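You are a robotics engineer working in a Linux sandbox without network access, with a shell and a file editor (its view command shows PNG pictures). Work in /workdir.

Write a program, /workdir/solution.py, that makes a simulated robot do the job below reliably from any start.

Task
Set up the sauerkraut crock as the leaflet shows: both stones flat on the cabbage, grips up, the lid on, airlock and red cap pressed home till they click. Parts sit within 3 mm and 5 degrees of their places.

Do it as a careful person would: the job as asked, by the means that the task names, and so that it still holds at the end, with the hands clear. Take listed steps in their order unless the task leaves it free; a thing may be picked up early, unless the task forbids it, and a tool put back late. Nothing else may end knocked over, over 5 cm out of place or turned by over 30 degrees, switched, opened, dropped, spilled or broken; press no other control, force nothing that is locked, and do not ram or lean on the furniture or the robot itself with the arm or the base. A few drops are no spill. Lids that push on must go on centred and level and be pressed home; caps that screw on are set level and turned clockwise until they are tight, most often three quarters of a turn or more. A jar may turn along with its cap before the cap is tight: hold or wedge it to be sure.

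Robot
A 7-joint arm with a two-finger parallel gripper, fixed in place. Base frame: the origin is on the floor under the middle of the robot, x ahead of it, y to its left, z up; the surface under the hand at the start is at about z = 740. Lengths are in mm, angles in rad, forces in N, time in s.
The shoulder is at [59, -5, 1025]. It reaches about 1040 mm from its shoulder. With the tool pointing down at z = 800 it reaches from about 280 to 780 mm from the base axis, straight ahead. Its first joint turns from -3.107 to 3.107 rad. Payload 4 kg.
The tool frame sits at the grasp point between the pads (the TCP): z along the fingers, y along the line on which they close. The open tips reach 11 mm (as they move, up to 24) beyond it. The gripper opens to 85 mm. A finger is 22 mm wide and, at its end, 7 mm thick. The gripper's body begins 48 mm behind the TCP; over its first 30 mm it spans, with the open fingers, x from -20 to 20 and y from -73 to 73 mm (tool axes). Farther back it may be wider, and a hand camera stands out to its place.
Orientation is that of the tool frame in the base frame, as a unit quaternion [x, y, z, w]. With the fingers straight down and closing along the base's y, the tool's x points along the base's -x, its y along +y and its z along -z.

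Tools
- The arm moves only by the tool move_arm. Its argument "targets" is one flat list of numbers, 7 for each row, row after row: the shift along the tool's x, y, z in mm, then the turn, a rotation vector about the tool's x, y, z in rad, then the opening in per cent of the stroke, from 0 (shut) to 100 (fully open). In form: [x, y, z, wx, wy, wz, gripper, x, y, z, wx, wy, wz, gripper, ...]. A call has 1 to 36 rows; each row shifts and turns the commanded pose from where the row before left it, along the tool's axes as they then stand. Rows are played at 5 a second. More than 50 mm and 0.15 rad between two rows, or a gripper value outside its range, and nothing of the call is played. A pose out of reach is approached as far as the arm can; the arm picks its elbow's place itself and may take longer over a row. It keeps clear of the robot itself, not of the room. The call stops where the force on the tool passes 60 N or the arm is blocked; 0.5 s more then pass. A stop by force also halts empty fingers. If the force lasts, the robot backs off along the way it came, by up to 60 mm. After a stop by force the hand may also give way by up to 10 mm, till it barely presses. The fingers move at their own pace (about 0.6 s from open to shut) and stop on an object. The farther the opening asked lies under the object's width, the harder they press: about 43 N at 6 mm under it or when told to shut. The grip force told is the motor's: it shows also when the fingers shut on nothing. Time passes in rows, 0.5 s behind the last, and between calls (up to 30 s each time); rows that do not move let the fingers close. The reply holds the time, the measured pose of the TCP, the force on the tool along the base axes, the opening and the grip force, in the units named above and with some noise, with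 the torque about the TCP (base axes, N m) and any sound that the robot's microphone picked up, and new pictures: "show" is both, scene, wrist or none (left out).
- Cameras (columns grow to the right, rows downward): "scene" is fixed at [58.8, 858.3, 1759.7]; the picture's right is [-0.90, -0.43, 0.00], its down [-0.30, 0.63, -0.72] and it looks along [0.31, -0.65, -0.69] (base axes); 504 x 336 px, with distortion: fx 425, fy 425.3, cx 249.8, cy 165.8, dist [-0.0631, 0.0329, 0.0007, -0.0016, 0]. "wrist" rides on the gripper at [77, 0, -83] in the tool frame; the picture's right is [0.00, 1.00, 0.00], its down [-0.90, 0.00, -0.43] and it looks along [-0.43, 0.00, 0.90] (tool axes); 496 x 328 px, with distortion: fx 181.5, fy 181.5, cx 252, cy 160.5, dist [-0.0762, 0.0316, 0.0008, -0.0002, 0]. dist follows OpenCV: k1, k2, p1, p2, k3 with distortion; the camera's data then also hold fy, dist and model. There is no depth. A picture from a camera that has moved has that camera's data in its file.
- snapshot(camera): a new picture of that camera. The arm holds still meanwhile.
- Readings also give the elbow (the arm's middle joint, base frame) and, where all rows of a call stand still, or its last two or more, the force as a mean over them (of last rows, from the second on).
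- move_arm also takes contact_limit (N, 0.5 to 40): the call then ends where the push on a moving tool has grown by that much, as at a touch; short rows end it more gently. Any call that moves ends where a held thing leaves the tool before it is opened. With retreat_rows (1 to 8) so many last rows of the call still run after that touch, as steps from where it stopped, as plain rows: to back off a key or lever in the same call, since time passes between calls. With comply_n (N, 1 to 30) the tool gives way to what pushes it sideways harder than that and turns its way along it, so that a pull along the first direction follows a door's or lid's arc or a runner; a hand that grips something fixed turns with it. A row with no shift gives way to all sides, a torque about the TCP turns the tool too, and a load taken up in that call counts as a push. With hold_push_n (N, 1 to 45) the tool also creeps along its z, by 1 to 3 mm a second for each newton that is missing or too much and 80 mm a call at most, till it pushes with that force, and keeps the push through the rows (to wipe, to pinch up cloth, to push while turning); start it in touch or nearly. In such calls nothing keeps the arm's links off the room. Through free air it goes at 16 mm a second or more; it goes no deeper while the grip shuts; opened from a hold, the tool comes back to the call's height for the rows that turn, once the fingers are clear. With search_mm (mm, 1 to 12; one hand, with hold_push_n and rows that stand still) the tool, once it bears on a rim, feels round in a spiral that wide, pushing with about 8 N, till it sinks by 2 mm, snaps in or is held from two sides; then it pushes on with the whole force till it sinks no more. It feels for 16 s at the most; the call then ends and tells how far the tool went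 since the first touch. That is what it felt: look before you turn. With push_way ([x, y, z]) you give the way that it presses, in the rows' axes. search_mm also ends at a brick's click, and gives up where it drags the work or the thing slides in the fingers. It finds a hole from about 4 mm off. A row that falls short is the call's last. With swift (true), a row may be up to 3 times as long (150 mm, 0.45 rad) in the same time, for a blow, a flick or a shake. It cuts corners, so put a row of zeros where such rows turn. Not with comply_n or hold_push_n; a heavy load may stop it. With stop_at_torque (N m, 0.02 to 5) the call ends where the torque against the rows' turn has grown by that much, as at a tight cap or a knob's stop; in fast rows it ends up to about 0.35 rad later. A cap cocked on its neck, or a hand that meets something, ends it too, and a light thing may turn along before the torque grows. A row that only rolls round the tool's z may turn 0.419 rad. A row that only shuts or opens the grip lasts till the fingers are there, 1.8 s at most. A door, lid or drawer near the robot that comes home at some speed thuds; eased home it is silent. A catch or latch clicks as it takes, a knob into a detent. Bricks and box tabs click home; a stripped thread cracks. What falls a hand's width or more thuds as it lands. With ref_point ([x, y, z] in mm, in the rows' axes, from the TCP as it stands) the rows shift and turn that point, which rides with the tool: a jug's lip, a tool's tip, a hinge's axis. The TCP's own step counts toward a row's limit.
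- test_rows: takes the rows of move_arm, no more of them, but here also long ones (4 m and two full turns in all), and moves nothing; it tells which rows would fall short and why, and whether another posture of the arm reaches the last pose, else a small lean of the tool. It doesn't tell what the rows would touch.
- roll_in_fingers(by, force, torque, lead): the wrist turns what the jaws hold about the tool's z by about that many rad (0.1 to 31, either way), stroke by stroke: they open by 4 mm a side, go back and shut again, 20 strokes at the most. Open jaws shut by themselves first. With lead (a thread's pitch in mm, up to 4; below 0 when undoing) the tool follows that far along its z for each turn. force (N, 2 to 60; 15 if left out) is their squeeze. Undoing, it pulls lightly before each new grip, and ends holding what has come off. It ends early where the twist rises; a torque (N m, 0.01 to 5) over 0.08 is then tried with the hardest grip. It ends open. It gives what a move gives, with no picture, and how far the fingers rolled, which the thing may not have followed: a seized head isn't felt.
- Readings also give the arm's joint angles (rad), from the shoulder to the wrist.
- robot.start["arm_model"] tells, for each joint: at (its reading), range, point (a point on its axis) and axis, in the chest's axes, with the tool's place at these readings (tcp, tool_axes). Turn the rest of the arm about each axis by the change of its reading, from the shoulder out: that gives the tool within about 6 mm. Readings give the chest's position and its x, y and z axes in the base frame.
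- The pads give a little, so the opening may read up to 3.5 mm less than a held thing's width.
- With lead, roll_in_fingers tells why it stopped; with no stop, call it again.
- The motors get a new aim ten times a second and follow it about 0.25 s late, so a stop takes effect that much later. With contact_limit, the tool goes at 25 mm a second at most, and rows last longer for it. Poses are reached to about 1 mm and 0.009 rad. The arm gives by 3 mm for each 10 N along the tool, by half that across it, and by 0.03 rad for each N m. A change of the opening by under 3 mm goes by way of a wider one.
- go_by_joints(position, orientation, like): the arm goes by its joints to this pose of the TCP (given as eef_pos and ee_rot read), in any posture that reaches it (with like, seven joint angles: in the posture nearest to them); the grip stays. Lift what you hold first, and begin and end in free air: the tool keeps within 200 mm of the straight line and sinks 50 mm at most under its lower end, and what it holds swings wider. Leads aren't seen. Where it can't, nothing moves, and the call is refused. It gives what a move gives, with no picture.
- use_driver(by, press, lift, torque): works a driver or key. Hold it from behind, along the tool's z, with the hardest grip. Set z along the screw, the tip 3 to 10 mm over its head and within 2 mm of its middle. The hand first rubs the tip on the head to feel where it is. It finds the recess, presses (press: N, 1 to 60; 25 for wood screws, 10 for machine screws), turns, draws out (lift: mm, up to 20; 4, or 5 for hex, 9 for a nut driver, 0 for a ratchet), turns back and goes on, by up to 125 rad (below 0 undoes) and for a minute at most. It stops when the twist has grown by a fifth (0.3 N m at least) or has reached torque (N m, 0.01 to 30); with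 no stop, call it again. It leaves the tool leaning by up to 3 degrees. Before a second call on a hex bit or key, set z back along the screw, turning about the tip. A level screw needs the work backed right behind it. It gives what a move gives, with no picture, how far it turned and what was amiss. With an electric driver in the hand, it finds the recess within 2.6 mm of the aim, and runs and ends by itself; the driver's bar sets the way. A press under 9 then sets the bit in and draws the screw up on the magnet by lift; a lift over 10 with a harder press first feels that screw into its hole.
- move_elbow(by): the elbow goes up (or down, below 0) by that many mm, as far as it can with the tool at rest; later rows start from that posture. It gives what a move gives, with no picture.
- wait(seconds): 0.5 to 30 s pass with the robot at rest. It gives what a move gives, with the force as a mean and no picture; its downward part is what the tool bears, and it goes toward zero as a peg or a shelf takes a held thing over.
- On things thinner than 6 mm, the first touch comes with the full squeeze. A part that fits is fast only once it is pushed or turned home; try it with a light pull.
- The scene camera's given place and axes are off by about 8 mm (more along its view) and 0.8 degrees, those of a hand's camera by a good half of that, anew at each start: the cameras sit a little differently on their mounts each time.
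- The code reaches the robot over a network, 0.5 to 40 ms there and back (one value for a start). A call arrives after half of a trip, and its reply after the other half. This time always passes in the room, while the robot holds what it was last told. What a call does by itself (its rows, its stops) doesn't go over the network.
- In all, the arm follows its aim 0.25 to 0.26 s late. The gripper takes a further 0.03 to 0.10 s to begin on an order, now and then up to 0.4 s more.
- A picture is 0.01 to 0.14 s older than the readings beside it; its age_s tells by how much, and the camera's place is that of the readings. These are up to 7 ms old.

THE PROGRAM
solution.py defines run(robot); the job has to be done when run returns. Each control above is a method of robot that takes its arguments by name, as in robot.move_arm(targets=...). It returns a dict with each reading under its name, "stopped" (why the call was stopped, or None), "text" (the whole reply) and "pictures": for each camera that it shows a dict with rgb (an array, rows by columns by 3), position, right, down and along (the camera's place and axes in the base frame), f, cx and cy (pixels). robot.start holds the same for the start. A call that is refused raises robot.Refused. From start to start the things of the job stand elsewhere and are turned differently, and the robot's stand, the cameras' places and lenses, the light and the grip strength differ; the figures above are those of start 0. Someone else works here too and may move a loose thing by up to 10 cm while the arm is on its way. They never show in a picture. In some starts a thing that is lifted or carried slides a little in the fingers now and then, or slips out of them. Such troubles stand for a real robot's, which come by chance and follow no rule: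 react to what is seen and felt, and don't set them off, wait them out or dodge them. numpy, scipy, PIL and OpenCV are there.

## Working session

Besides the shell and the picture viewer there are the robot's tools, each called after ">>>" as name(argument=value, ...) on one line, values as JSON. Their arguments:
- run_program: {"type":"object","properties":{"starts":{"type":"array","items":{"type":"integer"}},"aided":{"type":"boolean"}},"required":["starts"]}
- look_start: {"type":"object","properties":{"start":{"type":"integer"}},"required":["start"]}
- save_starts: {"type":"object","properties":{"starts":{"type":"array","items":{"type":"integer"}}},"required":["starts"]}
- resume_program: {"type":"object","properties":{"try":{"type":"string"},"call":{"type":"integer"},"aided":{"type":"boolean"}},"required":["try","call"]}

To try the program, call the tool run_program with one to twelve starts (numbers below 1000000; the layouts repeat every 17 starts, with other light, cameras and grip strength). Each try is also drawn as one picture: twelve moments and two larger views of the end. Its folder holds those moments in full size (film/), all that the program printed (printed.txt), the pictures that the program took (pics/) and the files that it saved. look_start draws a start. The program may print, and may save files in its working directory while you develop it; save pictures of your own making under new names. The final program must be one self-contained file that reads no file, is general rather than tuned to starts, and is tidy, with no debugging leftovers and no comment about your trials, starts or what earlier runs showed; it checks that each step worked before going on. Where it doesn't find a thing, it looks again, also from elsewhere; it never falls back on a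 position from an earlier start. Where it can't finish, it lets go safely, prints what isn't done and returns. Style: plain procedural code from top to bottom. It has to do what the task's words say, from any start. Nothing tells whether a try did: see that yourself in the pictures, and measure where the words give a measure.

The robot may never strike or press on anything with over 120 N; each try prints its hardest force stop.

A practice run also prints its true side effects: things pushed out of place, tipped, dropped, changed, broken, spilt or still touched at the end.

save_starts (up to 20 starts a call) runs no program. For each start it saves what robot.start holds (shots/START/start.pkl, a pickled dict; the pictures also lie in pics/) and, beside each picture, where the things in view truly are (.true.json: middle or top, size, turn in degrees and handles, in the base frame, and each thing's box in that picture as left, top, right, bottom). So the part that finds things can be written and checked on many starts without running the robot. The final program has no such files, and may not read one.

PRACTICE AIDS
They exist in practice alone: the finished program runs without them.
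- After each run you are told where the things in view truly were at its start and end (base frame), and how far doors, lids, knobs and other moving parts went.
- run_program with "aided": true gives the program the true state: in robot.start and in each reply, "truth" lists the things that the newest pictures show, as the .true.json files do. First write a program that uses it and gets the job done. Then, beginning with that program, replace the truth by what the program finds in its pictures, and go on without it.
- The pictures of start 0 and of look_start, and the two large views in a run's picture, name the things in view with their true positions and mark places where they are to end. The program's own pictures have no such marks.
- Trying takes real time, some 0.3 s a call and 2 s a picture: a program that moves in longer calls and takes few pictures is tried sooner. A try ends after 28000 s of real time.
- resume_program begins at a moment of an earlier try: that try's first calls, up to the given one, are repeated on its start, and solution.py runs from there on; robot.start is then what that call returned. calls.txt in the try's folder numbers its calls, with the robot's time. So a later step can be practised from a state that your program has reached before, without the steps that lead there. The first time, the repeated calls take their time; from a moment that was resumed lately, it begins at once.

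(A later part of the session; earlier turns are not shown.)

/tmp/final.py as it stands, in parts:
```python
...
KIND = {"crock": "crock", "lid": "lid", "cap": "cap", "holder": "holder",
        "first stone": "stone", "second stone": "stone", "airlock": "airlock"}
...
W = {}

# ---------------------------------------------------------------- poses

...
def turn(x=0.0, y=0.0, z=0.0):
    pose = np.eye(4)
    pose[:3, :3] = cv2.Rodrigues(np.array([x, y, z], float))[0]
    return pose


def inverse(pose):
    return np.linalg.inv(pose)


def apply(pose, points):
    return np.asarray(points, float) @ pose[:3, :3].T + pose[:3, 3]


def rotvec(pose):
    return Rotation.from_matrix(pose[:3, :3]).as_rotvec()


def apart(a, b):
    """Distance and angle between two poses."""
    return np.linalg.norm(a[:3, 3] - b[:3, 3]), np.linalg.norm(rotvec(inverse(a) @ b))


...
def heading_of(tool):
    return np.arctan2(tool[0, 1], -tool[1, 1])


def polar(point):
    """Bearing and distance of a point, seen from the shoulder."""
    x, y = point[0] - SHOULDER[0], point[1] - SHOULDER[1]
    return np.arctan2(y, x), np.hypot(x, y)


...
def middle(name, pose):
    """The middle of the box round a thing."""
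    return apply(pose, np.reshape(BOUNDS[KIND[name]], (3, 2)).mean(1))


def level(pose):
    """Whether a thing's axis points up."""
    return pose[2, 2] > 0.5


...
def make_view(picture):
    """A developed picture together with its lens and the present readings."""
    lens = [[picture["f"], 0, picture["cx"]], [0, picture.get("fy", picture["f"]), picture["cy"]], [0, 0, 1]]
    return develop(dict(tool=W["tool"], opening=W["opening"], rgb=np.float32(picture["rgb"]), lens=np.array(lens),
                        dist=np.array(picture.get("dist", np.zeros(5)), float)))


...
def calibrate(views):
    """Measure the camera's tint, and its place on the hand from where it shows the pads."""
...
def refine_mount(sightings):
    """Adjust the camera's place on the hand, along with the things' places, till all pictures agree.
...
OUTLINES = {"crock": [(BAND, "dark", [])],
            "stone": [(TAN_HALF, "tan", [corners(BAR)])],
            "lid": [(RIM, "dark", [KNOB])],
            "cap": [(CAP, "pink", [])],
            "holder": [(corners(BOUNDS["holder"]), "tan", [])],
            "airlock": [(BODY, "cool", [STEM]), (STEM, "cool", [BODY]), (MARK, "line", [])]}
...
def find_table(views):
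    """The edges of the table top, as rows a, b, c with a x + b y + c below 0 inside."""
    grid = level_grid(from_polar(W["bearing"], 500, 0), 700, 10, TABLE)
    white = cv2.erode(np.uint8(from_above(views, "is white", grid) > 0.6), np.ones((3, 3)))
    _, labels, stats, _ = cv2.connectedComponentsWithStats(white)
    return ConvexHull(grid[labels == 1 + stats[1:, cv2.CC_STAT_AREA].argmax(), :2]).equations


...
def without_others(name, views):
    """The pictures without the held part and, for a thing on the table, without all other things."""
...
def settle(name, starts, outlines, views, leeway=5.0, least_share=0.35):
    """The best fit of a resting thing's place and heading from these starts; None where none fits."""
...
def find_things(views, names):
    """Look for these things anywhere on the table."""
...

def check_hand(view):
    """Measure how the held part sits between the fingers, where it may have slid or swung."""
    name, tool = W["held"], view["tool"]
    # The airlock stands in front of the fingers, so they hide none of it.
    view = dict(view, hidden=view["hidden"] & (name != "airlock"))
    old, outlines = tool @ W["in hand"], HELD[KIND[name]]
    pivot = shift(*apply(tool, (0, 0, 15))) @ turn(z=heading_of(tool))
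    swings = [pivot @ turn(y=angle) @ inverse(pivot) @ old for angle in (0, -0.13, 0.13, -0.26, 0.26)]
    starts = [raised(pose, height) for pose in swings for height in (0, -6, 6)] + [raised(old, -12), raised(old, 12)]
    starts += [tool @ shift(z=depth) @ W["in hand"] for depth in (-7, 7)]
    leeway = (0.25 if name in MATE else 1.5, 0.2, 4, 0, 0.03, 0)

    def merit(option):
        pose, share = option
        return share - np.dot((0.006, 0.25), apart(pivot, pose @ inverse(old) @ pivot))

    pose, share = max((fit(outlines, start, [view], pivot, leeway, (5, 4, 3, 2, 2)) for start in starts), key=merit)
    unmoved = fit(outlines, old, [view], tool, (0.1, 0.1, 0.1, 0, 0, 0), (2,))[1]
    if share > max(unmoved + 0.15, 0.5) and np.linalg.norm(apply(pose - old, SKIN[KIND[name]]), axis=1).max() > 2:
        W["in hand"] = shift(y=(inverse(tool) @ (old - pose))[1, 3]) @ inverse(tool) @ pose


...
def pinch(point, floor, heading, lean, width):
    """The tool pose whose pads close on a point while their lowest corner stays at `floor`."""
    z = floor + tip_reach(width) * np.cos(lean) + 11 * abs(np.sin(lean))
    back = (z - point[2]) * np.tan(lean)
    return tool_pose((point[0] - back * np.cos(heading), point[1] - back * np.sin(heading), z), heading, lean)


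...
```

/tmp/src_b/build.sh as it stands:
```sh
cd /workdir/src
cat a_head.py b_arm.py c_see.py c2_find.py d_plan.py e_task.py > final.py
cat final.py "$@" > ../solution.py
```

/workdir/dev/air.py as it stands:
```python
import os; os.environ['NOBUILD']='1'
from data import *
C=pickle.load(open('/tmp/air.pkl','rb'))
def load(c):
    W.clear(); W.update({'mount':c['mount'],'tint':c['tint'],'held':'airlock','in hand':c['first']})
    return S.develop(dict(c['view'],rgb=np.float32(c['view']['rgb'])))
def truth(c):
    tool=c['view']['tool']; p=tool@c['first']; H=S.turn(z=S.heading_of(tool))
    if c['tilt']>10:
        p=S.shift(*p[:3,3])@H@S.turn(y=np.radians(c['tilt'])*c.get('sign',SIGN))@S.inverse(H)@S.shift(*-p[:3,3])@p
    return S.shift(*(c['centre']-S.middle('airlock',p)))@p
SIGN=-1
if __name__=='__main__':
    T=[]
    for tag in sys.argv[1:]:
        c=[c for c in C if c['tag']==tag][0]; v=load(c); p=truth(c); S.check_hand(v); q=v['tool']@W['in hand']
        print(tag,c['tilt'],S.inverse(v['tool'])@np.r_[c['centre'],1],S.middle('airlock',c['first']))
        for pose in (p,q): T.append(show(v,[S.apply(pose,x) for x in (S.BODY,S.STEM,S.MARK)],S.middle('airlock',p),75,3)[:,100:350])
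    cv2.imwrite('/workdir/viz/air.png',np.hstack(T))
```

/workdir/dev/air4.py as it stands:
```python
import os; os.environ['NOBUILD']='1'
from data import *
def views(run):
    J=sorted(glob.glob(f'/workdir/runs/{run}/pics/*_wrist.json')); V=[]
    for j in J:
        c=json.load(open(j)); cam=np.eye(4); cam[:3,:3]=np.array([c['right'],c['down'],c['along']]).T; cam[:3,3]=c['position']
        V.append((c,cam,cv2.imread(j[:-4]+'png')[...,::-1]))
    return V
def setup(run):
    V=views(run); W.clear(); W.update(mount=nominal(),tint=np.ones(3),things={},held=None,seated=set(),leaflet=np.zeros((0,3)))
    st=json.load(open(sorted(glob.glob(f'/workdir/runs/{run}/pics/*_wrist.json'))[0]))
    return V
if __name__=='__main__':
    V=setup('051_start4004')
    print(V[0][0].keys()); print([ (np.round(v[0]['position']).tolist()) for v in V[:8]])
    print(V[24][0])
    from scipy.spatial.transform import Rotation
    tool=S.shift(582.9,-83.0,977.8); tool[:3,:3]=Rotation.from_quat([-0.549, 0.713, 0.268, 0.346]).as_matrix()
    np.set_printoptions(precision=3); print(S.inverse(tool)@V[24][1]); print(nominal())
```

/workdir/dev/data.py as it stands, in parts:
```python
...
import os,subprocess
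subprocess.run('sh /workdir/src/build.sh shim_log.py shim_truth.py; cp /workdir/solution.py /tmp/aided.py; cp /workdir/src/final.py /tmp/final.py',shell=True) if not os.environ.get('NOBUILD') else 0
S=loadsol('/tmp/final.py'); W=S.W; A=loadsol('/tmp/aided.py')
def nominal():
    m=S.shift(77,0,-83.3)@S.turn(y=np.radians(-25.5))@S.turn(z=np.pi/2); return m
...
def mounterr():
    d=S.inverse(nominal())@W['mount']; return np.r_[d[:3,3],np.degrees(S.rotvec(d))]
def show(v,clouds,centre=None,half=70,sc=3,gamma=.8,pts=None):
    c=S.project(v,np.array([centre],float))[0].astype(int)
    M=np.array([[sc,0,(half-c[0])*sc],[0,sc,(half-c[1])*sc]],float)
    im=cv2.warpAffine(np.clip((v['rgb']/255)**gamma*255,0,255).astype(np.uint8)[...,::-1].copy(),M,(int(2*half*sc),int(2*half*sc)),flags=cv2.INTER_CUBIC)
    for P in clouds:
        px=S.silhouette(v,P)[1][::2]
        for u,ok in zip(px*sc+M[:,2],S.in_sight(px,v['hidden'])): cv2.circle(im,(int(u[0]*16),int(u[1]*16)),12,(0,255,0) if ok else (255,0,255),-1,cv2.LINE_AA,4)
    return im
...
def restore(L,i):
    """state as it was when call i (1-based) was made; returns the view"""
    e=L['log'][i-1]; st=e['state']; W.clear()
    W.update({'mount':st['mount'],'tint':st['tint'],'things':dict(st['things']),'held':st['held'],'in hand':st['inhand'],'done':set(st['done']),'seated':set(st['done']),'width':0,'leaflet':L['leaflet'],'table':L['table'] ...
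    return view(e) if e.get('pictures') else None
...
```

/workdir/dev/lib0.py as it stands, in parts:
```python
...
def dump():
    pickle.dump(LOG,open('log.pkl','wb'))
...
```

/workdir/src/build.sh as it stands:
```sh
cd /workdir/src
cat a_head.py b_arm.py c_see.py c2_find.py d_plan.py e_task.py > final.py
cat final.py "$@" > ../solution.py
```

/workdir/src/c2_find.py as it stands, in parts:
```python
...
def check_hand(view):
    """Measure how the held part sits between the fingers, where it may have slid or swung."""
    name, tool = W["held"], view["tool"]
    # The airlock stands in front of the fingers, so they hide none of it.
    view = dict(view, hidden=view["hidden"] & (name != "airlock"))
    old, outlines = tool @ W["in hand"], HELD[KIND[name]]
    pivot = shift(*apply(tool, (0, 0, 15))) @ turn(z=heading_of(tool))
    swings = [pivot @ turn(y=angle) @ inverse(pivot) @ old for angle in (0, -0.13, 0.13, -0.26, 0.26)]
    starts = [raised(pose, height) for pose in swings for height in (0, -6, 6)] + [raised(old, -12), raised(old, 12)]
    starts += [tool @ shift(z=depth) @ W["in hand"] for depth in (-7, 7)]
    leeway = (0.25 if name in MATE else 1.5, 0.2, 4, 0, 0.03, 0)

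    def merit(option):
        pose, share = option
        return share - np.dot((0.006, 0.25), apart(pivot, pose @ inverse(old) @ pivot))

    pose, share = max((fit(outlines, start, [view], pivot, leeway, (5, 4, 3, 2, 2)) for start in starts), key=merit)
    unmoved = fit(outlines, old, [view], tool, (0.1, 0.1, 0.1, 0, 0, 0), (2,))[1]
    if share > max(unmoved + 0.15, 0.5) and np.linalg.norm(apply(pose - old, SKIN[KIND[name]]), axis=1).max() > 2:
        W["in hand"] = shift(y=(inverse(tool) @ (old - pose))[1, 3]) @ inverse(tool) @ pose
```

```bash
cd /workdir && cat > dev/air5.py <<'EOF'
# adds in-hand pictures of unaided tries to a second cache
from air4 import *
def mk(v,opening):
    c,cam,rgb=v; u,_,vt=np.linalg.svd(cam[:3,:3]); cam=cam.copy(); cam[:3,:3]=u@vt
    W['tool']=cam@S.inverse(nominal()); W['opening']=opening
    return S.make_view(dict(c,rgb=rgb))
def survey(run):
    V=setup(run); vs=[mk(v,85) for v in V[1:7]]; W['bearing']=S.polar(vs[0]['tool'][:3,3])[0]
    S.calibrate(vs); W['table']=S.find_table(vs); S.find_things(vs,list(S.KIND))
    for _ in range(2):
        S.refine_mount([(S.without_others(n,vs),S.OUTLINES[S.KIND[n]],p) for n,p in W['things'].items() if n not in('airlock','holder')])
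        for n,p in W['things'].items():
            b=S.settle(n,[p],S.OUTLINES[S.KIND[n]],S.without_others(n,vs)); W['things'][n]=p if b is None else b
    return V
if __name__=='__main__':
    V=survey('051_start4004'); print(mounterr()); out=[]
    pick=mk(V[23],57)['tool']; lean=np.degrees(np.arccos(-pick[2,2])); print('pick lean',lean)
    first=S.inverse(S.inverse(S.LYING)@S.pinch((42-50,0,15.5),2.5,0,np.radians(round(lean)),31))
    for k in (24,25,26,27):
        v=mk(V[k],32); print(k,v['tool'][:3,3],np.degrees(np.arccos(-v['tool'][2,2])),S.middle('airlock',first))
        c=S.apply(v['tool'],(5.2,0.5,22.3))
        v={q:v[q] for q in ('tool','opening','rgb','lens','dist')}; v['rgb']=np.uint8(v['rgb'])
        out.append(dict(tag='4004:%d'%k,view=v,mount=W['mount'],tint=W['tint'],first=first,centre=c,tilt=28))
    pickle.dump(out,open('/tmp/air_b.pkl','wb'))
EOF
cd dev && python air5.py && cat > air6.py <<'EOF'
from air import *
C=pickle.load(open('/tmp/air_b.pkl','rb'))
import inspect
src=inspect.getsource(S.check_hand) if 0 else open('/tmp/final.py').read()
src=src[src.index('def check_hand'):src.index('# ------',src.index('def check_hand'))]
def variant(*pairs):
    s=src
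    for a,b in pairs:
        assert a in s,a
        s=s.replace(a,b)
    exec(s,S.__dict__)
if __name__=='__main__':
    T=[]
    for name,pairs in (('now',[]),('wide',[('(0, -0.13, 0.13, -0.26, 0.26)','0.13 * np.arange(-4, 5)')])):
        variant(*pairs)
        for c in C:
            v=load(c); tool=v['tool']; H=S.turn(z=S.heading_of(tool))
            S.check_hand(v); q=tool@W['in hand']
            print(name,c['tag'],S.middle('airlock',W['in hand']),np.degrees(S.rotvec(S.inverse(H)@q@S.inverse(tool@c['first'])@H)))
            if c is C[0]: T.append(show(v,[S.apply(q,x) for x in (S.BODY,S.STEM,S.MARK)],S.middle('airlock',q),85,3)[:,100:400])
    cv2.imwrite('/workdir/viz/air.png',np.hstack(T))
EOF
python air6.py
```

```text
[ 0.1  0.5 -8.4  0.1 -0.2 -0.4]
pick lean 38.12846290814167
24 [583.9 -83.1 978.2] 51.857758398970304 [ 6.3 -0.  19.7]
25 [582.3 -85.3 980.4] 52.073640922370835 [ 6.3 -0.  19.7]
26 [583.6 -84.7 980.3] 51.90773858360599 [ 6.3 -0.  19.7]
27 [582.7 -84.5 980. ] 51.774587161558415 [ 6.3 -0.  19.7]
now 4004:24 [ 5.2 -0.  18. ] [  0. -15.  -0.]
now 4004:25 [ 5.5 -0.  18.2] [  0.  -16.6  -0. ]
now 4004:26 [ 6.4 -0.  18.1] [-0.  -2.1  0. ]
now 4004:27 [ 4.9  0.  18.4] [ -0.  -15.5   0. ]
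wide 4004:24 [ 5.3 -0.  21.4] [  0.  -29.5  -0. ]
wide 4004:25 [ 5.6 -0.  21.1] [ -0.  -29.6  -0. ]
wide 4004:26 [ 5.5 -0.  21.2] [ -0.  -29.6  -0. ]
wide 4004:27 [ 5.4  0.  21.3] [  0.  -29.6   0. ]
```

```bash
cd /workdir/dev && cat > wide.py <<'EOF'
from air6 import *
from multiprocessing import Pool
RUNS=sorted(r.split('/')[-2] for r in glob.glob('/workdir/runs/0[2-9][0-9]_*/log.pkl') if r.split('/')[-2][:3] in ('022','023','025','026','027','029','031'))
def one(run):
    cv2.setNumThreads(1)
    L=log(run); R=[]
    for i,e in enumerate(L['log'],1):
        n=e['state']['held']
        if not(e.get('pictures') and n and e['opening']>8 and e['stack'][1]=='hover'): continue
        v=restore(L,i); W['held']=n; b=W['in hand']
        if not S.level(v['tool']@b): continue
        Q=[]
        for pairs in ([],[('(0, -0.13, 0.13, -0.26, 0.26)','0.13 * np.arange(-4, 5)')]):
            variant(*pairs); W['in hand']=b; S.check_hand(v); Q.append(W['in hand'])
        R.append((run,i,S.KIND[n],S.apart(b,Q[0]),S.apart(b,Q[1]),S.apart(*Q)))
    return R
if __name__=='__main__':
    R=sum(Pool(2).map(one,RUNS,1),[])
    for k in ('stone','lid','airlock','cap'):
        Q=[r for r in R if r[2]==k]; print(k,len(Q),'changed now',sum(r[3][0]>0.01 for r in Q),'wide',sum(r[4][0]>0.01 for r in Q))
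        for r in Q:
            if r[5][0]>0.7 or r[5][1]>0.03: print('  ',r[0],r[1],np.round(r[3:],2).tolist())
EOF
time python wide.py
```

```text
stone 142 changed now 31 wide 31
lid 66 changed now 4 wide 4
airlock 85 changed now 15 wide 15
cap 70 changed now 5 wide 5
real	2m45.494s
user	5m18.874s
sys	0m2.225s
```

```bash
cd /workdir && sed -i 's/for angle in (0, -0.13, 0.13, -0.26, 0.26)\]/for angle in 0.13 * np.arange(-4, 5)]/' src/c2_find.py && sh src/build.sh && diff /tmp/final_unaided_c.py solution.py; awk 'length>120' solution.py | wc -l; cp solution.py /tmp/final_unaided_d.py; python -m pyflakes solution.py 2>&1 | head
```

```text
1022c1022
<     swings = [pivot @ turn(y=angle) @ inverse(pivot) @ old for angle in (0, -0.13, 0.13, -0.26, 0.26)]
---
>     swings = [pivot @ turn(y=angle) @ inverse(pivot) @ old for angle in 0.13 * np.arange(-4, 5)]
0
python3.13: No module named pyflakes
```

>>> run_program(starts=[5000,5001,5002,5003,5004,5005,5006,5007,5008,5009,5010,5011])

```text
start 5000: the program ran to its end; ended at 311 s after 148 calls; force stops 0; side effects: none; picture: runs/053_start5000/film.png
truly, at the start (base frame, mm): stoneware crock middle [703.0, -37.0, 804.0], turned 89.0 degrees; weighting stone middle [519.0, 150.0, 758.0], turned 43.0 degrees; weighting stone middle [718.0, -196.0, 758.0], turned 68.0 degrees; crock lid middle [735.0, 206.0, 758.0], turned -90.0 degrees; airlock middle [517.0, 386.0, 756.0], turned 27.0 degrees; red airlock cap middle [583.0, -87.0, 746.0], turned 25.0 degrees
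truly, at the end (base frame, mm): stoneware crock middle [703.0, -37.0, 804.0], turned 89.0 degrees; crock lid middle [704.0, -36.0, 879.0], turned -108.0 degrees; airlock middle [704.0, -36.0, 917.0], turned 165.0 degrees; red airlock cap middle [704.0, -36.0, 956.0], turned -19.0 degrees; airlock holder middle [600.0, 345.0, 756.0], turned -90.0 degrees
The crock is set up.

start 5001: the program ran to its end; ended at 321 s after 154 calls; force stops 0; side effects: none; picture: runs/053_start5001/film.png
truly, at the start (base frame, mm): stoneware crock middle [656.0, -176.0, 804.0], turned 5.0 degrees; weighting stone middle [488.0, -35.0, 758.0], turned 6.0 degrees; weighting stone middle [413.0, -288.0, 758.0], turned -158.0 degrees; crock lid middle [694.0, 41.0, 758.0], turned -104.0 degrees; airlock middle [532.0, 84.0, 756.0], turned -105.0 degrees; red airlock cap middle [730.0, -312.0, 746.0], turned 79.0 degrees; airlock holder middle [600.0, 195.0, 756.0], turned -90.0 degrees
truly, at the end (base frame, mm): stoneware crock middle [656.0, -176.0, 804.0], turned 5.0 degrees; crock lid middle [658.0, -176.0, 879.0], turned -122.0 degrees; airlock middle [658.0, -176.0, 917.0], turned 150.0 degrees; red airlock cap middle [658.0, -176.0, 956.0], turned 92.0 degrees; airlock holder middle [600.0, 195.0, 756.0], turned -90.0 degrees
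The crock is set up.

start 5002: the program ran to its end; ended at 308 s after 144 calls; force stops 0; side effects: none; picture: runs/053_start5002/film.png
truly, at the start (base frame, mm): stoneware crock middle [662.0, -17.0, 804.0], turned 83.0 degrees; weighting stone middle [408.0, 182.0, 758.0], turned 16.0 degrees; weighting stone middle [515.0, -207.0, 758.0], turned -97.0 degrees; crock lid middle [734.0, 319.0, 758.0], turned 92.0 degrees; airlock middle [562.0, 152.0, 756.0], turned -49.0 degrees; red airlock cap middle [466.0, -32.0, 746.0], turned -95.0 degrees; airlock holder middle [550.0, 345.0, 756.0], turned -90.0 degrees
truly, at the end (base frame, mm): stoneware crock middle [662.0, -17.0, 804.0], turned 83.0 degrees; crock lid middle [664.0, -17.0, 879.0], turned 69.0 degrees; airlock middle [664.0, -17.0, 917.0], turned 152.0 degrees; red airlock cap middle [664.0, -17.0, 956.0], turned 175.0 degrees; airlock holder middle [550.0, 345.0, 756.0], turned -90.0 degrees
The crock is set up.

start 5003: the program ran to its end; ended at 372 s after 185 calls; force stops 0; side effects: none; picture: runs/053_start5003/film.png
truly, at the start (base frame, mm): stoneware crock middle [664.0, -126.0, 804.0], turned -6.0 degrees; weighting stone middle [457.0, 213.0, 758.0], turned -105.0 degrees; weighting stone middle [463.0, -259.0, 758.0], turned 115.0 degrees; crock lid middle [668.0, 69.0, 758.0], turned -1.0 degrees; airlock middle [776.0, 217.0, 756.0], turned -142.0 degrees; red airlock cap middle [800.0, -117.0, 746.0], turned 145.0 degrees
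truly, at the end (base frame, mm): stoneware crock middle [664.0, -126.0, 804.0], turned -6.0 degrees; crock lid middle [665.0, -126.0, 879.0], turned -15.0 degrees; airlock middle [665.0, -126.0, 917.0], turned -82.0 degrees; red airlock cap middle [665.0, -126.0, 956.0], turned 161.0 degrees
The crock is set up.

start 5004: the program ran to its end; ended at 356 s after 166 calls; force stops 0; side effects: none; picture: runs/053_start5004/film.png
truly, at the start (base frame, mm): stoneware crock middle [664.0, -145.0, 804.0], turned 158.0 degrees; weighting stone middle [435.0, -43.0, 758.0], turned -164.0 degrees; weighting stone middle [743.0, -357.0, 758.0], turned 66.0 degrees; crock lid middle [701.0, 89.0, 758.0], turned -86.0 degrees; airlock middle [527.0, 206.0, 756.0], turned 131.0 degrees; red airlock cap middle [472.0, -296.0, 746.0], turned -1.0 degrees; airlock holder middle [565.0, 144.0, 756.0], turned -93.0 degrees
truly, at the end (base frame, mm): stoneware crock middle [664.0, -145.0, 804.0], turned 158.0 degrees; crock lid middle [662.0, -144.0, 879.0], turned -115.0 degrees; airlock middle [662.0, -144.0, 917.0], turned -7.0 degrees; red airlock cap middle [662.0, -144.0, 956.0], turned -16.0 degrees; airlock holder middle [565.0, 144.0, 756.0], turned -93.0 degrees
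The crock is set up.

start 5005: the program ran to its end; ended at 320 s after 150 calls; force stops 0; side effects: none; picture: runs/053_start5005/film.png
truly, at the start (base frame, mm): stoneware crock middle [708.0, -128.0, 804.0], turned -119.0 degrees; weighting stone middle [458.0, -43.0, 758.0], turned 47.0 degrees; weighting stone middle [524.0, -242.0, 758.0], turned 129.0 degrees; crock lid middle [525.0, 134.0, 758.0], turned -18.0 degrees; airlock middle [797.0, 192.0, 756.0], turned 113.0 degrees; red airlock cap middle [769.0, -323.0, 746.0], turned 55.0 degrees; airlock holder middle [687.0, 164.0, 756.0], turned -55.0 degrees
truly, at the end (base frame, mm): stoneware crock middle [708.0, -128.0, 804.0], turned -119.0 degrees; crock lid middle [707.0, -129.0, 879.0], turned -92.0 degrees; airlock middle [707.0, -129.0, 917.0], turned 177.0 degrees; red airlock cap middle [707.0, -129.0, 956.0], turned 70.0 degrees; airlock holder middle [687.0, 164.0, 756.0], turned -55.0 degrees
The crock is set up.

start 5006: the program ran to its end; ended at 394 s after 189 calls; force stops 0; side effects: none; picture: runs/053_start5006/film.png
truly, at the start (base frame, mm): stoneware crock middle [538.0, 478.0, 804.0], turned -44.0 degrees; weighting stone middle [352.0, 426.0, 758.0], turned 132.0 degrees; weighting stone middle [675.0, 246.0, 758.0], turned 29.0 degrees; crock lid middle [494.0, 716.0, 758.0], turned -44.0 degrees; airlock middle [353.0, 637.0, 756.0], turned -144.0 degrees; red airlock cap middle [696.0, 519.0, 746.0], turned -110.0 degrees
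truly, at the end (base frame, mm): stoneware crock middle [538.0, 478.0, 804.0], turned -44.0 degrees; crock lid middle [538.0, 478.0, 879.0], turned -78.0 degrees; airlock middle [538.0, 478.0, 917.0], turned 23.0 degrees; red airlock cap middle [538.0, 478.0, 956.0], turned -112.0 degrees
The crock is set up.

start 5007: the program ran to its end; ended at 299 s after 148 calls; force stops 0; side effects: none; picture: runs/053_start5007/film.png
truly, at the start (base frame, mm): stoneware crock middle [584.0, -77.0, 804.0], turned 100.0 degrees; weighting stone middle [754.0, 100.0, 758.0], turned -31.0 degrees; weighting stone middle [756.0, -200.0, 758.0], turned 56.0 degrees; crock lid middle [764.0, 322.0, 758.0], turned -22.0 degrees; airlock middle [505.0, 308.0, 756.0], turned -179.0 degrees; red airlock cap middle [586.0, -221.0, 746.0], turned -61.0 degrees; airlock holder middle [600.0, 345.0, 756.0], turned -90.0 degrees
truly, at the end (base frame, mm): stoneware crock middle [584.0, -77.0, 804.0], turned 100.0 degrees; crock lid middle [584.0, -77.0, 879.0], turned -96.0 degrees; airlock middle [584.0, -77.0, 917.0], turned 166.0 degrees; red airlock cap middle [584.0, -77.0, 956.0], turned -31.0 degrees; airlock holder middle [600.0, 345.0, 756.0], turned -90.0 degrees
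The crock is set up.

start 5008: the program ran to its end; ended at 277 s after 131 calls; force stops 0; side effects: none; picture: runs/053_start5008/film.png
truly, at the start (base frame, mm): stoneware crock middle [608.0, 65.0, 804.0], turned 87.0 degrees; weighting stone middle [482.0, 240.0, 758.0], turned -165.0 degrees; weighting stone middle [693.0, -189.0, 758.0], turned 14.0 degrees; crock lid middle [676.0, 251.0, 758.0], turned 11.0 degrees; airlock middle [505.0, 527.0, 756.0], turned -83.0 degrees; red airlock cap middle [521.0, -82.0, 746.0], turned -76.0 degrees
truly, at the end (base frame, mm): stoneware crock middle [609.0, 65.0, 804.0], turned 87.0 degrees; crock lid middle [607.0, 66.0, 879.0], turned -3.0 degrees; airlock middle [607.0, 66.0, 917.0], turned -179.0 degrees; red airlock cap middle [607.0, 66.0, 956.0], turned -1.0 degrees; airlock holder middle [550.0, 445.0, 756.0], turned -90.0 degrees
The crock is set up.

start 5009: the program ran to its end; ended at 318 s after 152 calls; force stops 0; side effects: none; picture: runs/053_start5009/film.png
truly, at the start (base frame, mm): stoneware crock middle [560.0, 288.0, 804.0], turned -129.0 degrees; weighting stone middle [338.0, 409.0, 758.0], turned -118.0 degrees; weighting stone middle [723.0, 433.0, 758.0], turned 109.0 degrees; crock lid middle [467.0, 593.0, 758.0], turned 52.0 degrees; airlock middle [226.0, 686.0, 756.0], turned 108.0 degrees; red airlock cap middle [578.0, 466.0, 746.0], turned 148.0 degrees
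truly, at the end (base frame, mm): stoneware crock middle [560.0, 288.0, 804.0], turned -129.0 degrees; crock lid middle [559.0, 289.0, 879.0], turned 22.0 degrees; airlock middle [559.0, 289.0, 917.0], turned 46.0 degrees; red airlock cap middle [559.0, 289.0, 956.0], turned 133.0 degrees
The crock is set up.

start 5010: the program ran to its end; ended at 354 s after 180 calls; force stops 0; side effects: none; picture: runs/053_start5010/film.png
truly, at the start (base frame, mm): stoneware crock middle [538.0, 418.0, 804.0], turned 152.0 degrees; weighting stone middle [367.0, 493.0, 758.0], turned -149.0 degrees; weighting stone middle [609.0, 243.0, 758.0], turned -129.0 degrees; crock lid middle [511.0, 678.0, 758.0], turned -42.0 degrees; airlock middle [234.0, 488.0, 756.0], turned 34.0 degrees; red airlock cap middle [710.0, 373.0, 746.0], turned -73.0 degrees
truly, at the end (base frame, mm): stoneware crock middle [538.0, 418.0, 804.0], turned 152.0 degrees; crock lid middle [538.0, 418.0, 879.0], turned -63.0 degrees; airlock middle [538.0, 418.0, 917.0], turned -91.0 degrees; red airlock cap middle [538.0, 418.0, 956.0], turned -58.0 degrees; airlock holder middle [228.0, 592.0, 756.0], turned -50.0 degrees
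The crock is set up.

start 5011: the program ran to its end; ended at 368 s after 174 calls; force stops 0; side effects: none; picture: runs/053_start5011/film.png
truly, at the start (base frame, mm): stoneware crock middle [186.0, 613.0, 804.0], turned -174.0 degrees; weighting stone middle [80.0, 398.0, 758.0], turned 51.0 degrees; weighting stone middle [365.0, 495.0, 758.0], turned 162.0 degrees; crock lid middle [-66.0, 709.0, 758.0], turned -81.0 degrees; airlock middle [68.0, 540.0, 756.0], turned 1.0 degrees; red airlock cap middle [395.0, 746.0, 746.0], turned 6.0 degrees; airlock holder middle [-245.0, 600.0, 756.0], turned 0.0 degrees
truly, at the end (base frame, mm): stoneware crock middle [186.0, 613.0, 804.0], turned -174.0 degrees; crock lid middle [185.0, 612.0, 879.0], turned -141.0 degrees; airlock middle [185.0, 612.0, 917.0], turned -119.0 degrees; red airlock cap middle [185.0, 612.0, 956.0], turned 38.0 degrees
The crock is set up.
```

>>> run_program(starts=[5012,5013,5014,5015,5016,6017,6020,6023,6026,6029,6031,6033])

```text
start 5012: the program ran to its end; ended at 301 s after 151 calls; force stops 0; side effects: none; picture: runs/054_start5012/film.png
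truly, at the start (base frame, mm): stoneware crock middle [625.0, -84.0, 804.0], turned 99.0 degrees; weighting stone middle [574.0, 115.0, 758.0], turned 2.0 degrees; weighting stone middle [493.0, -309.0, 758.0], turned 98.0 degrees; crock lid middle [743.0, 193.0, 758.0], turned -90.0 degrees; airlock middle [725.0, 364.0, 756.0], turned 97.0 degrees; red airlock cap middle [744.0, 70.0, 746.0], turned -109.0 degrees; airlock holder middle [615.0, 329.0, 756.0], turned -86.0 degrees
truly, at the end (base frame, mm): stoneware crock middle [625.0, -84.0, 804.0], turned 99.0 degrees; crock lid middle [626.0, -85.0, 879.0], turned -120.0 degrees; airlock middle [725.0, 364.0, 756.0], turned 97.0 degrees; red airlock cap middle [744.0, 70.0, 746.0], turned -109.0 degrees
Not in place: airlock, cap

start 5013: the program ran to its end; ended at 284 s after 136 calls; force stops 0; side effects: none; picture: runs/054_start5013/film.png
truly, at the start (base frame, mm): stoneware crock middle [521.0, 307.0, 804.0], turned -42.0 degrees; weighting stone middle [411.0, 509.0, 758.0], turned 131.0 degrees; weighting stone middle [701.0, 194.0, 758.0], turned -12.0 degrees; crock lid middle [557.0, 574.0, 758.0], turned -36.0 degrees; airlock middle [298.0, 463.0, 756.0], turned -62.0 degrees; red airlock cap middle [732.0, 328.0, 746.0], turned -153.0 degrees; airlock holder middle [321.0, 598.0, 756.0], turned -45.0 degrees
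truly, at the end (base frame, mm): stoneware crock middle [521.0, 307.0, 804.0], turned -42.0 degrees; crock lid middle [520.0, 306.0, 879.0], turned -51.0 degrees; airlock middle [520.0, 306.0, 917.0], turned 44.0 degrees; red airlock cap middle [520.0, 306.0, 956.0], turned -153.0 degrees; airlock holder middle [321.0, 598.0, 756.0], turned -45.0 degrees
The crock is set up.

start 5014: the program ran to its end; ended at 349 s after 179 calls; force stops 0; side effects: none; picture: runs/054_start5014/film.png
truly, at the start (base frame, mm): stoneware crock middle [473.0, -172.0, 804.0], turned 72.0 degrees; weighting stone middle [664.0, -190.0, 758.0], turned -72.0 degrees; weighting stone middle [643.0, -420.0, 758.0], turned 132.0 degrees; crock lid middle [698.0, 54.0, 758.0], turned -93.0 degrees; airlock middle [664.0, 211.0, 756.0], turned -4.0 degrees; red airlock cap middle [815.0, -166.0, 746.0], turned 45.0 degrees
truly, at the end (base frame, mm): stoneware crock middle [473.0, -172.0, 804.0], turned 72.0 degrees; crock lid middle [473.0, -172.0, 879.0], turned -124.0 degrees; airlock middle [473.0, -172.0, 917.0], turned 158.0 degrees; red airlock cap middle [473.0, -172.0, 956.0], turned 29.0 degrees
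The crock is set up.

start 5015: the program ran to its end; ended at 428 s after 228 calls; force stops 0; side effects: none; picture: runs/054_start5015/film.png
truly, at the start (base frame, mm): stoneware crock middle [408.0, -87.0, 804.0], turned -78.0 degrees; weighting stone middle [527.0, 129.0, 758.0], turned -166.0 degrees; weighting stone middle [584.0, -80.0, 758.0], turned 14.0 degrees; crock lid middle [696.0, 79.0, 758.0], turned -97.0 degrees; airlock middle [507.0, 333.0, 756.0], turned 151.0 degrees; red airlock cap middle [715.0, -89.0, 746.0], turned 89.0 degrees; airlock holder middle [440.0, 295.0, 756.0], turned -87.0 degrees
truly, at the end (base frame, mm): stoneware crock middle [408.0, -87.0, 804.0], turned -78.0 degrees; crock lid middle [407.0, -86.0, 879.0], turned -68.0 degrees; airlock middle [407.0, -86.0, 917.0], turned -27.0 degrees; red airlock cap middle [407.0, -86.0, 956.0], turned 89.0 degrees; airlock holder middle [440.0, 295.0, 756.0], turned -87.0 degrees
The crock is set up.

start 5016: the program ran to its end; ended at 335 s after 163 calls; force stops 0; side effects: none; picture: runs/054_start5016/film.png
truly, at the start (base frame, mm): stoneware crock middle [626.0, -247.0, 804.0], turned -70.0 degrees; weighting stone middle [740.0, 200.0, 758.0], turned -76.0 degrees; weighting stone middle [624.0, -418.0, 758.0], turned -37.0 degrees; crock lid middle [602.0, -2.0, 758.0], turned -135.0 degrees; airlock middle [434.0, 17.0, 756.0], turned 124.0 degrees; red airlock cap middle [402.0, -220.0, 746.0], turned -87.0 degrees
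truly, at the end (base frame, mm): stoneware crock middle [626.0, -247.0, 804.0], turned -70.0 degrees; crock lid middle [624.0, -247.0, 879.0], turned -165.0 degrees; airlock middle [624.0, -247.0, 917.0], turned -13.0 degrees; red airlock cap middle [624.0, -247.0, 956.0], turned -176.0 degrees; airlock holder middle [550.0, 195.0, 756.0], turned -90.0 degrees; leaflet middle [857.0, -248.0, 873.0], turned -85.0 degrees
The crock is set up.

start 6017: the program ran to its end; ended at 347 s after 178 calls; force stops 0; side effects: none; picture: runs/054_start6017/film.png
truly, at the start (base frame, mm): stoneware crock middle [473.0, -172.0, 804.0], turned 72.0 degrees; weighting stone middle [664.0, -190.0, 758.0], turned -72.0 degrees; weighting stone middle [643.0, -419.0, 758.0], turned 132.0 degrees; crock lid middle [698.0, 55.0, 758.0], turned -93.0 degrees; airlock middle [664.0, 211.0, 756.0], turned -4.0 degrees; red airlock cap middle [815.0, -166.0, 746.0], turned 45.0 degrees
truly, at the end (base frame, mm): stoneware crock middle [473.0, -172.0, 804.0], turned 72.0 degrees; crock lid middle [474.0, -170.0, 879.0], turned -124.0 degrees; airlock middle [474.0, -170.0, 917.0], turned -16.0 degrees; red airlock cap middle [474.0, -170.0, 956.0], turned 45.0 degrees
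The crock is set up.

start 6020: the program ran to its end; ended at 317 s after 152 calls; force stops 0; side effects: none; picture: runs/054_start6020/film.png
truly, at the start (base frame, mm): stoneware crock middle [703.0, -37.0, 804.0], turned 89.0 degrees; weighting stone middle [519.0, 150.0, 758.0], turned 43.0 degrees; weighting stone middle [718.0, -196.0, 758.0], turned 68.0 degrees; crock lid middle [735.0, 206.0, 758.0], turned -90.0 degrees; airlock middle [517.0, 386.0, 756.0], turned 27.0 degrees; red airlock cap middle [583.0, -87.0, 746.0], turned 25.0 degrees
truly, at the end (base frame, mm): stoneware crock middle [703.0, -37.0, 804.0], turned 89.0 degrees; crock lid middle [703.0, -38.0, 879.0], turned -109.0 degrees; airlock middle [703.0, -38.0, 917.0], turned 173.0 degrees; red airlock cap middle [703.0, -38.0, 956.0], turned -20.0 degrees
The crock is set up.

start 6023: the program ran to its end; ended at 430 s after 204 calls; force stops 0; side effects: none; picture: runs/054_start6023/film.png
truly, at the start (base frame, mm): stoneware crock middle [664.0, -126.0, 804.0], turned -6.0 degrees; weighting stone middle [457.0, 213.0, 758.0], turned -105.0 degrees; weighting stone middle [463.0, -259.0, 758.0], turned 115.0 degrees; crock lid middle [668.0, 69.0, 758.0], turned -1.0 degrees; airlock middle [776.0, 217.0, 756.0], turned -142.0 degrees; red airlock cap middle [800.0, -117.0, 746.0], turned 145.0 degrees
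truly, at the end (base frame, mm): stoneware crock middle [664.0, -126.0, 804.0], turned -6.0 degrees; crock lid middle [665.0, -127.0, 879.0], turned -15.0 degrees; airlock middle [665.0, -127.0, 917.0], turned -132.0 degrees; red airlock cap middle [665.0, -127.0, 956.0], turned 160.0 degrees
The crock is set up.

start 6026: the program ran to its end; ended at 505 s after 254 calls; force stops 0; side effects: kraut cap on the floor; picture: runs/054_start6026/film.png
truly, at the start (base frame, mm): stoneware crock middle [538.0, 478.0, 804.0], turned -44.0 degrees; weighting stone middle [352.0, 426.0, 758.0], turned 132.0 degrees; weighting stone middle [675.0, 246.0, 758.0], turned 29.0 degrees; crock lid middle [494.0, 716.0, 758.0], turned -44.0 degrees; airlock middle [353.0, 637.0, 756.0], turned -144.0 degrees; red airlock cap middle [696.0, 519.0, 746.0], turned -110.0 degrees
truly, at the end (base frame, mm): stoneware crock middle [538.0, 478.0, 804.0], turned -44.0 degrees; crock lid middle [540.0, 479.0, 879.0], turned -48.0 degrees; airlock middle [540.0, 479.0, 917.0], turned 48.0 degrees
Not in place: cap

start 6029: the program ran to its end; ended at 379 s after 190 calls; force stops 0; side effects: none; picture: runs/054_start6029/film.png
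truly, at the start (base frame, mm): stoneware crock middle [560.0, 288.0, 804.0], turned -129.0 degrees; weighting stone middle [338.0, 409.0, 758.0], turned -118.0 degrees; weighting stone middle [723.0, 433.0, 758.0], turned 109.0 degrees; crock lid middle [467.0, 593.0, 758.0], turned 52.0 degrees; airlock middle [226.0, 686.0, 756.0], turned 108.0 degrees; red airlock cap middle [578.0, 466.0, 746.0], turned 148.0 degrees
truly, at the end (base frame, mm): stoneware crock middle [560.0, 288.0, 804.0], turned -129.0 degrees; crock lid middle [561.0, 287.0, 879.0], turned 22.0 degrees; airlock middle [561.0, 287.0, 917.0], turned -167.0 degrees; red airlock cap middle [561.0, 287.0, 956.0], turned 134.0 degrees
The crock is set up.

start 6031: the program ran to its end; ended at 445 s after 214 calls; force stops 0; side effects: none; picture: runs/054_start6031/film.png
truly, at the start (base frame, mm): stoneware crock middle [186.0, 613.0, 804.0], turned -174.0 degrees; weighting stone middle [80.0, 398.0, 758.0], turned 51.0 degrees; weighting stone middle [365.0, 495.0, 758.0], turned 162.0 degrees; crock lid middle [-66.0, 709.0, 758.0], turned -81.0 degrees; airlock middle [68.0, 540.0, 756.0], turned 1.0 degrees; red airlock cap middle [395.0, 746.0, 746.0], turned 6.0 degrees
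truly, at the end (base frame, mm): stoneware crock middle [186.0, 613.0, 804.0], turned -174.0 degrees; crock lid middle [185.0, 612.0, 879.0], turned -141.0 degrees; airlock middle [185.0, 612.0, 917.0], turned -110.0 degrees; red airlock cap middle [185.0, 612.0, 956.0], turned 76.0 degrees
The crock is set up.

start 6033: the program ran to its end; ended at 272 s after 127 calls; force stops 0; side effects: none; picture: runs/054_start6033/film.png
truly, at the start (base frame, mm): stoneware crock middle [521.0, 307.0, 804.0], turned -42.0 degrees; weighting stone middle [411.0, 509.0, 758.0], turned 131.0 degrees; weighting stone middle [701.0, 194.0, 758.0], turned -12.0 degrees; crock lid middle [557.0, 574.0, 758.0], turned -36.0 degrees; airlock middle [298.0, 462.0, 756.0], turned -62.0 degrees; red airlock cap middle [733.0, 328.0, 746.0], turned -153.0 degrees
truly, at the end (base frame, mm): stoneware crock middle [521.0, 307.0, 804.0], turned -42.0 degrees; crock lid middle [519.0, 306.0, 879.0], turned -50.0 degrees; airlock middle [519.0, 306.0, 917.0], turned 45.0 degrees; red airlock cap middle [519.0, 306.0, 956.0], turned -153.0 degrees; airlock holder middle [322.0, 598.0, 756.0], turned -45.0 degrees
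The crock is set up.
```

```bash
cd /workdir && NOBUILD=1 python dev/openpic.py 053; NOBUILD=1 python dev/openpic.py 054; cmp solution.py /tmp/final_unaided_d.py && echo same
```

```text
5000 open k 16 call~ 67 | 7_937 8_868 9C1028 10C1059 11_939 12_868 13C1026 14C1059 15C1059 16C1058 17_953 18_879 19C1058 20C1088 21_948 22_879 23S967 24C1149 25_948 26_876 27C1120 28C1153 29_1171
5001 open k 16 call~ 67 | 7_937 8_868 9C1027 10C1057 11_936 12_867 13C1026 14C1059 15C1059 16C1059 17_951 18_882 19C1062 20C1088 21_919 22_850 23_895 24_1087 25_949 26_879 27S987 28C1149 29_932 30_863 31C1108 32C1153 33_1171
5002 open k 16 call~ 60 | 7_937 8_868 9C1025 10C1058 11_938 12_869 13C1030 14C1058 15C1058 16C1058 17_950 18_880 19C1059 20C1088 21_919 22_849 23_895 24_1087 25_949 26_879 27S986 28C1150 29_934 30_862 31C1107 32C1153 33_1171
5003 open k 16 call~ 88 | 7_936 8_866 9C1027 10C1059 11_938 12_868 13C1027 14C1057 15C1057 16C1059 17_952 18_882 19C1062 20C1087 21_950 22_879 23_926 24_1087 25_950 26_879 27S986 28C1149 29_924 30_855 31C1099 32C1154 33C1171
5004 open k 16 call~ 60 | 7_937 8_868 9C1027 10C1059 11_951 12_882 13C1041 14C1059 15C1059 16C1059 17C1015 18C1026 19C1058 20_952 21_880 22C1060 23C1087 24_918 25_849 26_895 27_1087 28_950 29_881 30S986 31C1150 32_926 33_856 34C1101 35C1152 36_1170
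5005 open k 16 call~ 61 | 7_938 8_868 9C1027 10C1058 11_938 12_868 13C1026 14C1059 15C1058 16C1058 17_945 18_876 19C1056 20C1088 21_938 22_869 23_914 24_1087 25_950 26_879 27S986 28C1149 29_941 30_870 31C1114 32C1154 33_1171
5006 open k 19 call~ 88 | 7_954 8_885 9_1058 10_954 11_884 12C1043 13C1058 14_938 15_869 16C1028 17C1058 18C1058 19C1058 20_965 21_897 22C1077 23C1085 24C1087 25_933 26_862 27_1087 28_932 29_863 30_908 31_1087 32_950 33_879 34S984 35C1150 36_941 37_870 38C1115 39C1153 40_1168
5007 open k 16 call~ 63 | 7_939 8_866 9C1024 10C1058 11_952 12_882 13C1039 14C1058 15C1058 16C1058 17_960 18_890 19_960 20_966 21_896 22C1076 23C1087 24_952 25_881 26S970 27C1150 28_927 29_857 30C1101 31C1153 32_1170
5008 open k 19 call~ 66 | 7_938 8_868 9C1026 10C1058 11_938 12_868 13_939 14_954 15_883 16C1040 17C1058 18C1058 19C1058 20_952 21_882 22C1064 23C1087 24_951 25_879 26S984 27C1149 28_925 29_856 30C1101 31C1153 32_1170
5009 open k 16 call~ 67 | 7_935 8_870 9C1030 10C1058 11_961 12_892 13C1049 14C1058 15C1058 16C1058 17_952 18_881 19C1060 20C1087 21_937 22_869 23_913 24_1088 25_950 26_880 27S986 28C1149 29_932 30_862 31C1106 32C1153 33C1171
5010 open k 19 call~ 85 | 7_937 8_868 9_1059 10_938 11_867 12C1025 13C1058 14_937 15_867 16C1026 17C1059 18C1058 19C1058 20_961 21_891 22C1072 23C1088 24_951 25_881 26S966 27C1150 28_933 29_862 30C1106 31C1106 32C1107 33C1106 34C1153 35_1170
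5011 open k 16 call~ 58 | 7_936 8_867 9C1024 10C1058 11_937 12_867 13C1026 14C1059 15C1059 16C1058 17_952 18_881 19C1062 20C1087 21_918 22_849 23_894 24_1086 25_950 26_880 27S968 28C1150 29_941 30_871 31_940 32_950 33_880 34_925 35_1149 36C1171 37_1170 38_932 39_862 40C1106 41C1154 42_1171
5012 open k 31 call~ 112 | 7_1169 8_1172 9_1174 10_1174 11C1173 12_1171 13_1170 14C1171 15_1174 16_1175 17_1174 18_1171 19_938 20_868 21C1025 22C1058 23C1017 24C1026 25C1058 26_938 27_868 28C1027 29C1058 30C1058 31C1058 32_953 33_882 34_951 35_950 36_881 37C1060 38C1087 39C1169
5013 open k 16 call~ 64 | 7_937 8_867 9C1024 10C1058 11_936 12_868 13C1026 14C1059 15C1057 16C1057 17_952 18_881 19C1061 20C1085 21_950 22_880 23S970 24C1147 25_930 26_862 27C1107 28C1151 29_1168
5014 open k 16 call~ 77 | 7_939 8_868 9C1024 10C1058 11_954 12_882 13C1042 14C1058 15C1058 16C1058 17_953 18_880 19C1059 20C1088 21_933 22_861 23_905 24_1088 25_950 26_878 27S989 28C1150 29_942 30_871 31C1116 32C1153 33C1171
5015 open k 19 call~ 97 | 7_940 8_865 9_936 10_936 11_868 12C1026 13C1049 14_939 15_868 16C1027 17C1049 18C1048 19C1048 20_946 21_876 22C1058 23C1078 24_920 25_849 26_893 27_1088 28_950 29_880 30_1086 31_952 32_876 33_946 34_950 35_881 36S986 37S988 38C1141 39_930 40_862 41C1107 42C1143 43_1171
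5016 open k 16 call~ 78 | 7_954 8_884 9C1042 10C1057 11_939 12_869 13C1028 14C1059 15C1058 16C1058 17_946 18_875 19C1054 20C1088 21_899 22_829 23_875 24_1087 25_950 26_880 27S985 28C1150 29_933 30_862 31C1108 32C1152 33_1170
6017 open k 19 call~ 95 | 7_939 8_868 9C1023 10C1058 11_953 12_883 13_1061 14_951 15_884 16C1042 17C1059 18C1059 19C1058 20_951 21_883 22C1063 23C1086 24_934 25_863 26_1087 27_951 28_878 29S984 30C1150 31_940 32_872 33C1116 34C1155 35C1170
6020 open k 16 call~ 68 | 7_939 8_868 9C1026 10C1058 11_938 12_868 13C1028 14C1058 15C1058 16C1059 17_952 18_881 19_1057 20_952 21_880 22C1060 23C1088 24_949 25_881 26S969 27C1150 28_948 29_878 30C1123 31C1153 32_1170
6023 open k 19 call~ 78 | 7_938 8_868 9_938 10_938 11_868 12C1026 13C1058 14_937 15_868 16C1025 17C1058 18C1058 19C1058 20_952 21_882 22C1061 23C1075 24C1087 25_949 26_880 27_926 28_1088 29_950 30_880 31_1173 32C1173 33_1172 34_1170 35_949 36_879 37_1087 38_949 39_878 40S984 41C1149 42_926 43_856 44C1101 45C1153 46_1171
6026 open k 16 call~ 83 | 7_954 8_885 9C1043 10C1058 11_938 12_868 13C1028 14C1058 15C1057 16C1058 17_967 18_897 19_1058 20_968 21_899 22C1077 23C1083 24C1086 25_933 26_863 27_909 28_1087 29_949 30_881 31S987 32C1148 33_942 34_872 35C1150 36_1170 37_1171 38_1171 39_1171 40_1173 41_1173 42_1176 43_1173 44_1169 45_1170 46_1173 47_1171 48C1174 49_1172 50_1171 51_1172 52_1172 53_1171 54_1176 55_1170 56_1168
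6029 open k 19 call~ 89 | 7_939 8_869 9C1028 10C1058 11_963 12_891 13_1059 14_961 15_892 16C1049 17C1058 18C1058 19C1058 20_952 21_881 22C1060 23C1088 24_941 25_867 26_910 27_1088 28_950 29_880 30S984 31C1149 32_932 33_861 34C1106 35C1152 36C1170
6031 open k 19 call~ 83 | 7_937 8_868 9C1024 10C1058 11_938 12_868 13_1060 14_938 15_869 16C1029 17C1058 18C1057 19C1057 20_952 21_882 22C1065 23C1086 24_919 25_850 26_895 27_1088 28_950 29_880 30S969 31C1151 32_941 33_870 34_1151 35C1170 36_1170 37_948 38_880 39_924 40_1149 41_1168 42_1170 43_932 44_863 45C1107 46C1152 47_1168
6033 open k 16 call~ 60 | 7_938 8_868 9C1028 10C1058 11_938 12_869 13C1027 14C1058 15C1058 16C1058 17_952 18_881 19C1061 20C1087 21_950 22_880 23S970 24C1149 25_932 26_862 27C1106 28C1152 29_1170
same
```

```bash
cd /workdir && python - <<'EOF'
import cv2,numpy as np,glob
J=sorted(glob.glob('/workdir/runs/054_start5012/pics/*_wrist.png'))
T=[cv2.imread(J[k]) for k in (1,2,3,4,8,9)]
cv2.imwrite('/workdir/viz/z.png',np.vstack([np.hstack(T[:3]),np.hstack(T[3:])]))
EOF
```

```text
(no output)
```

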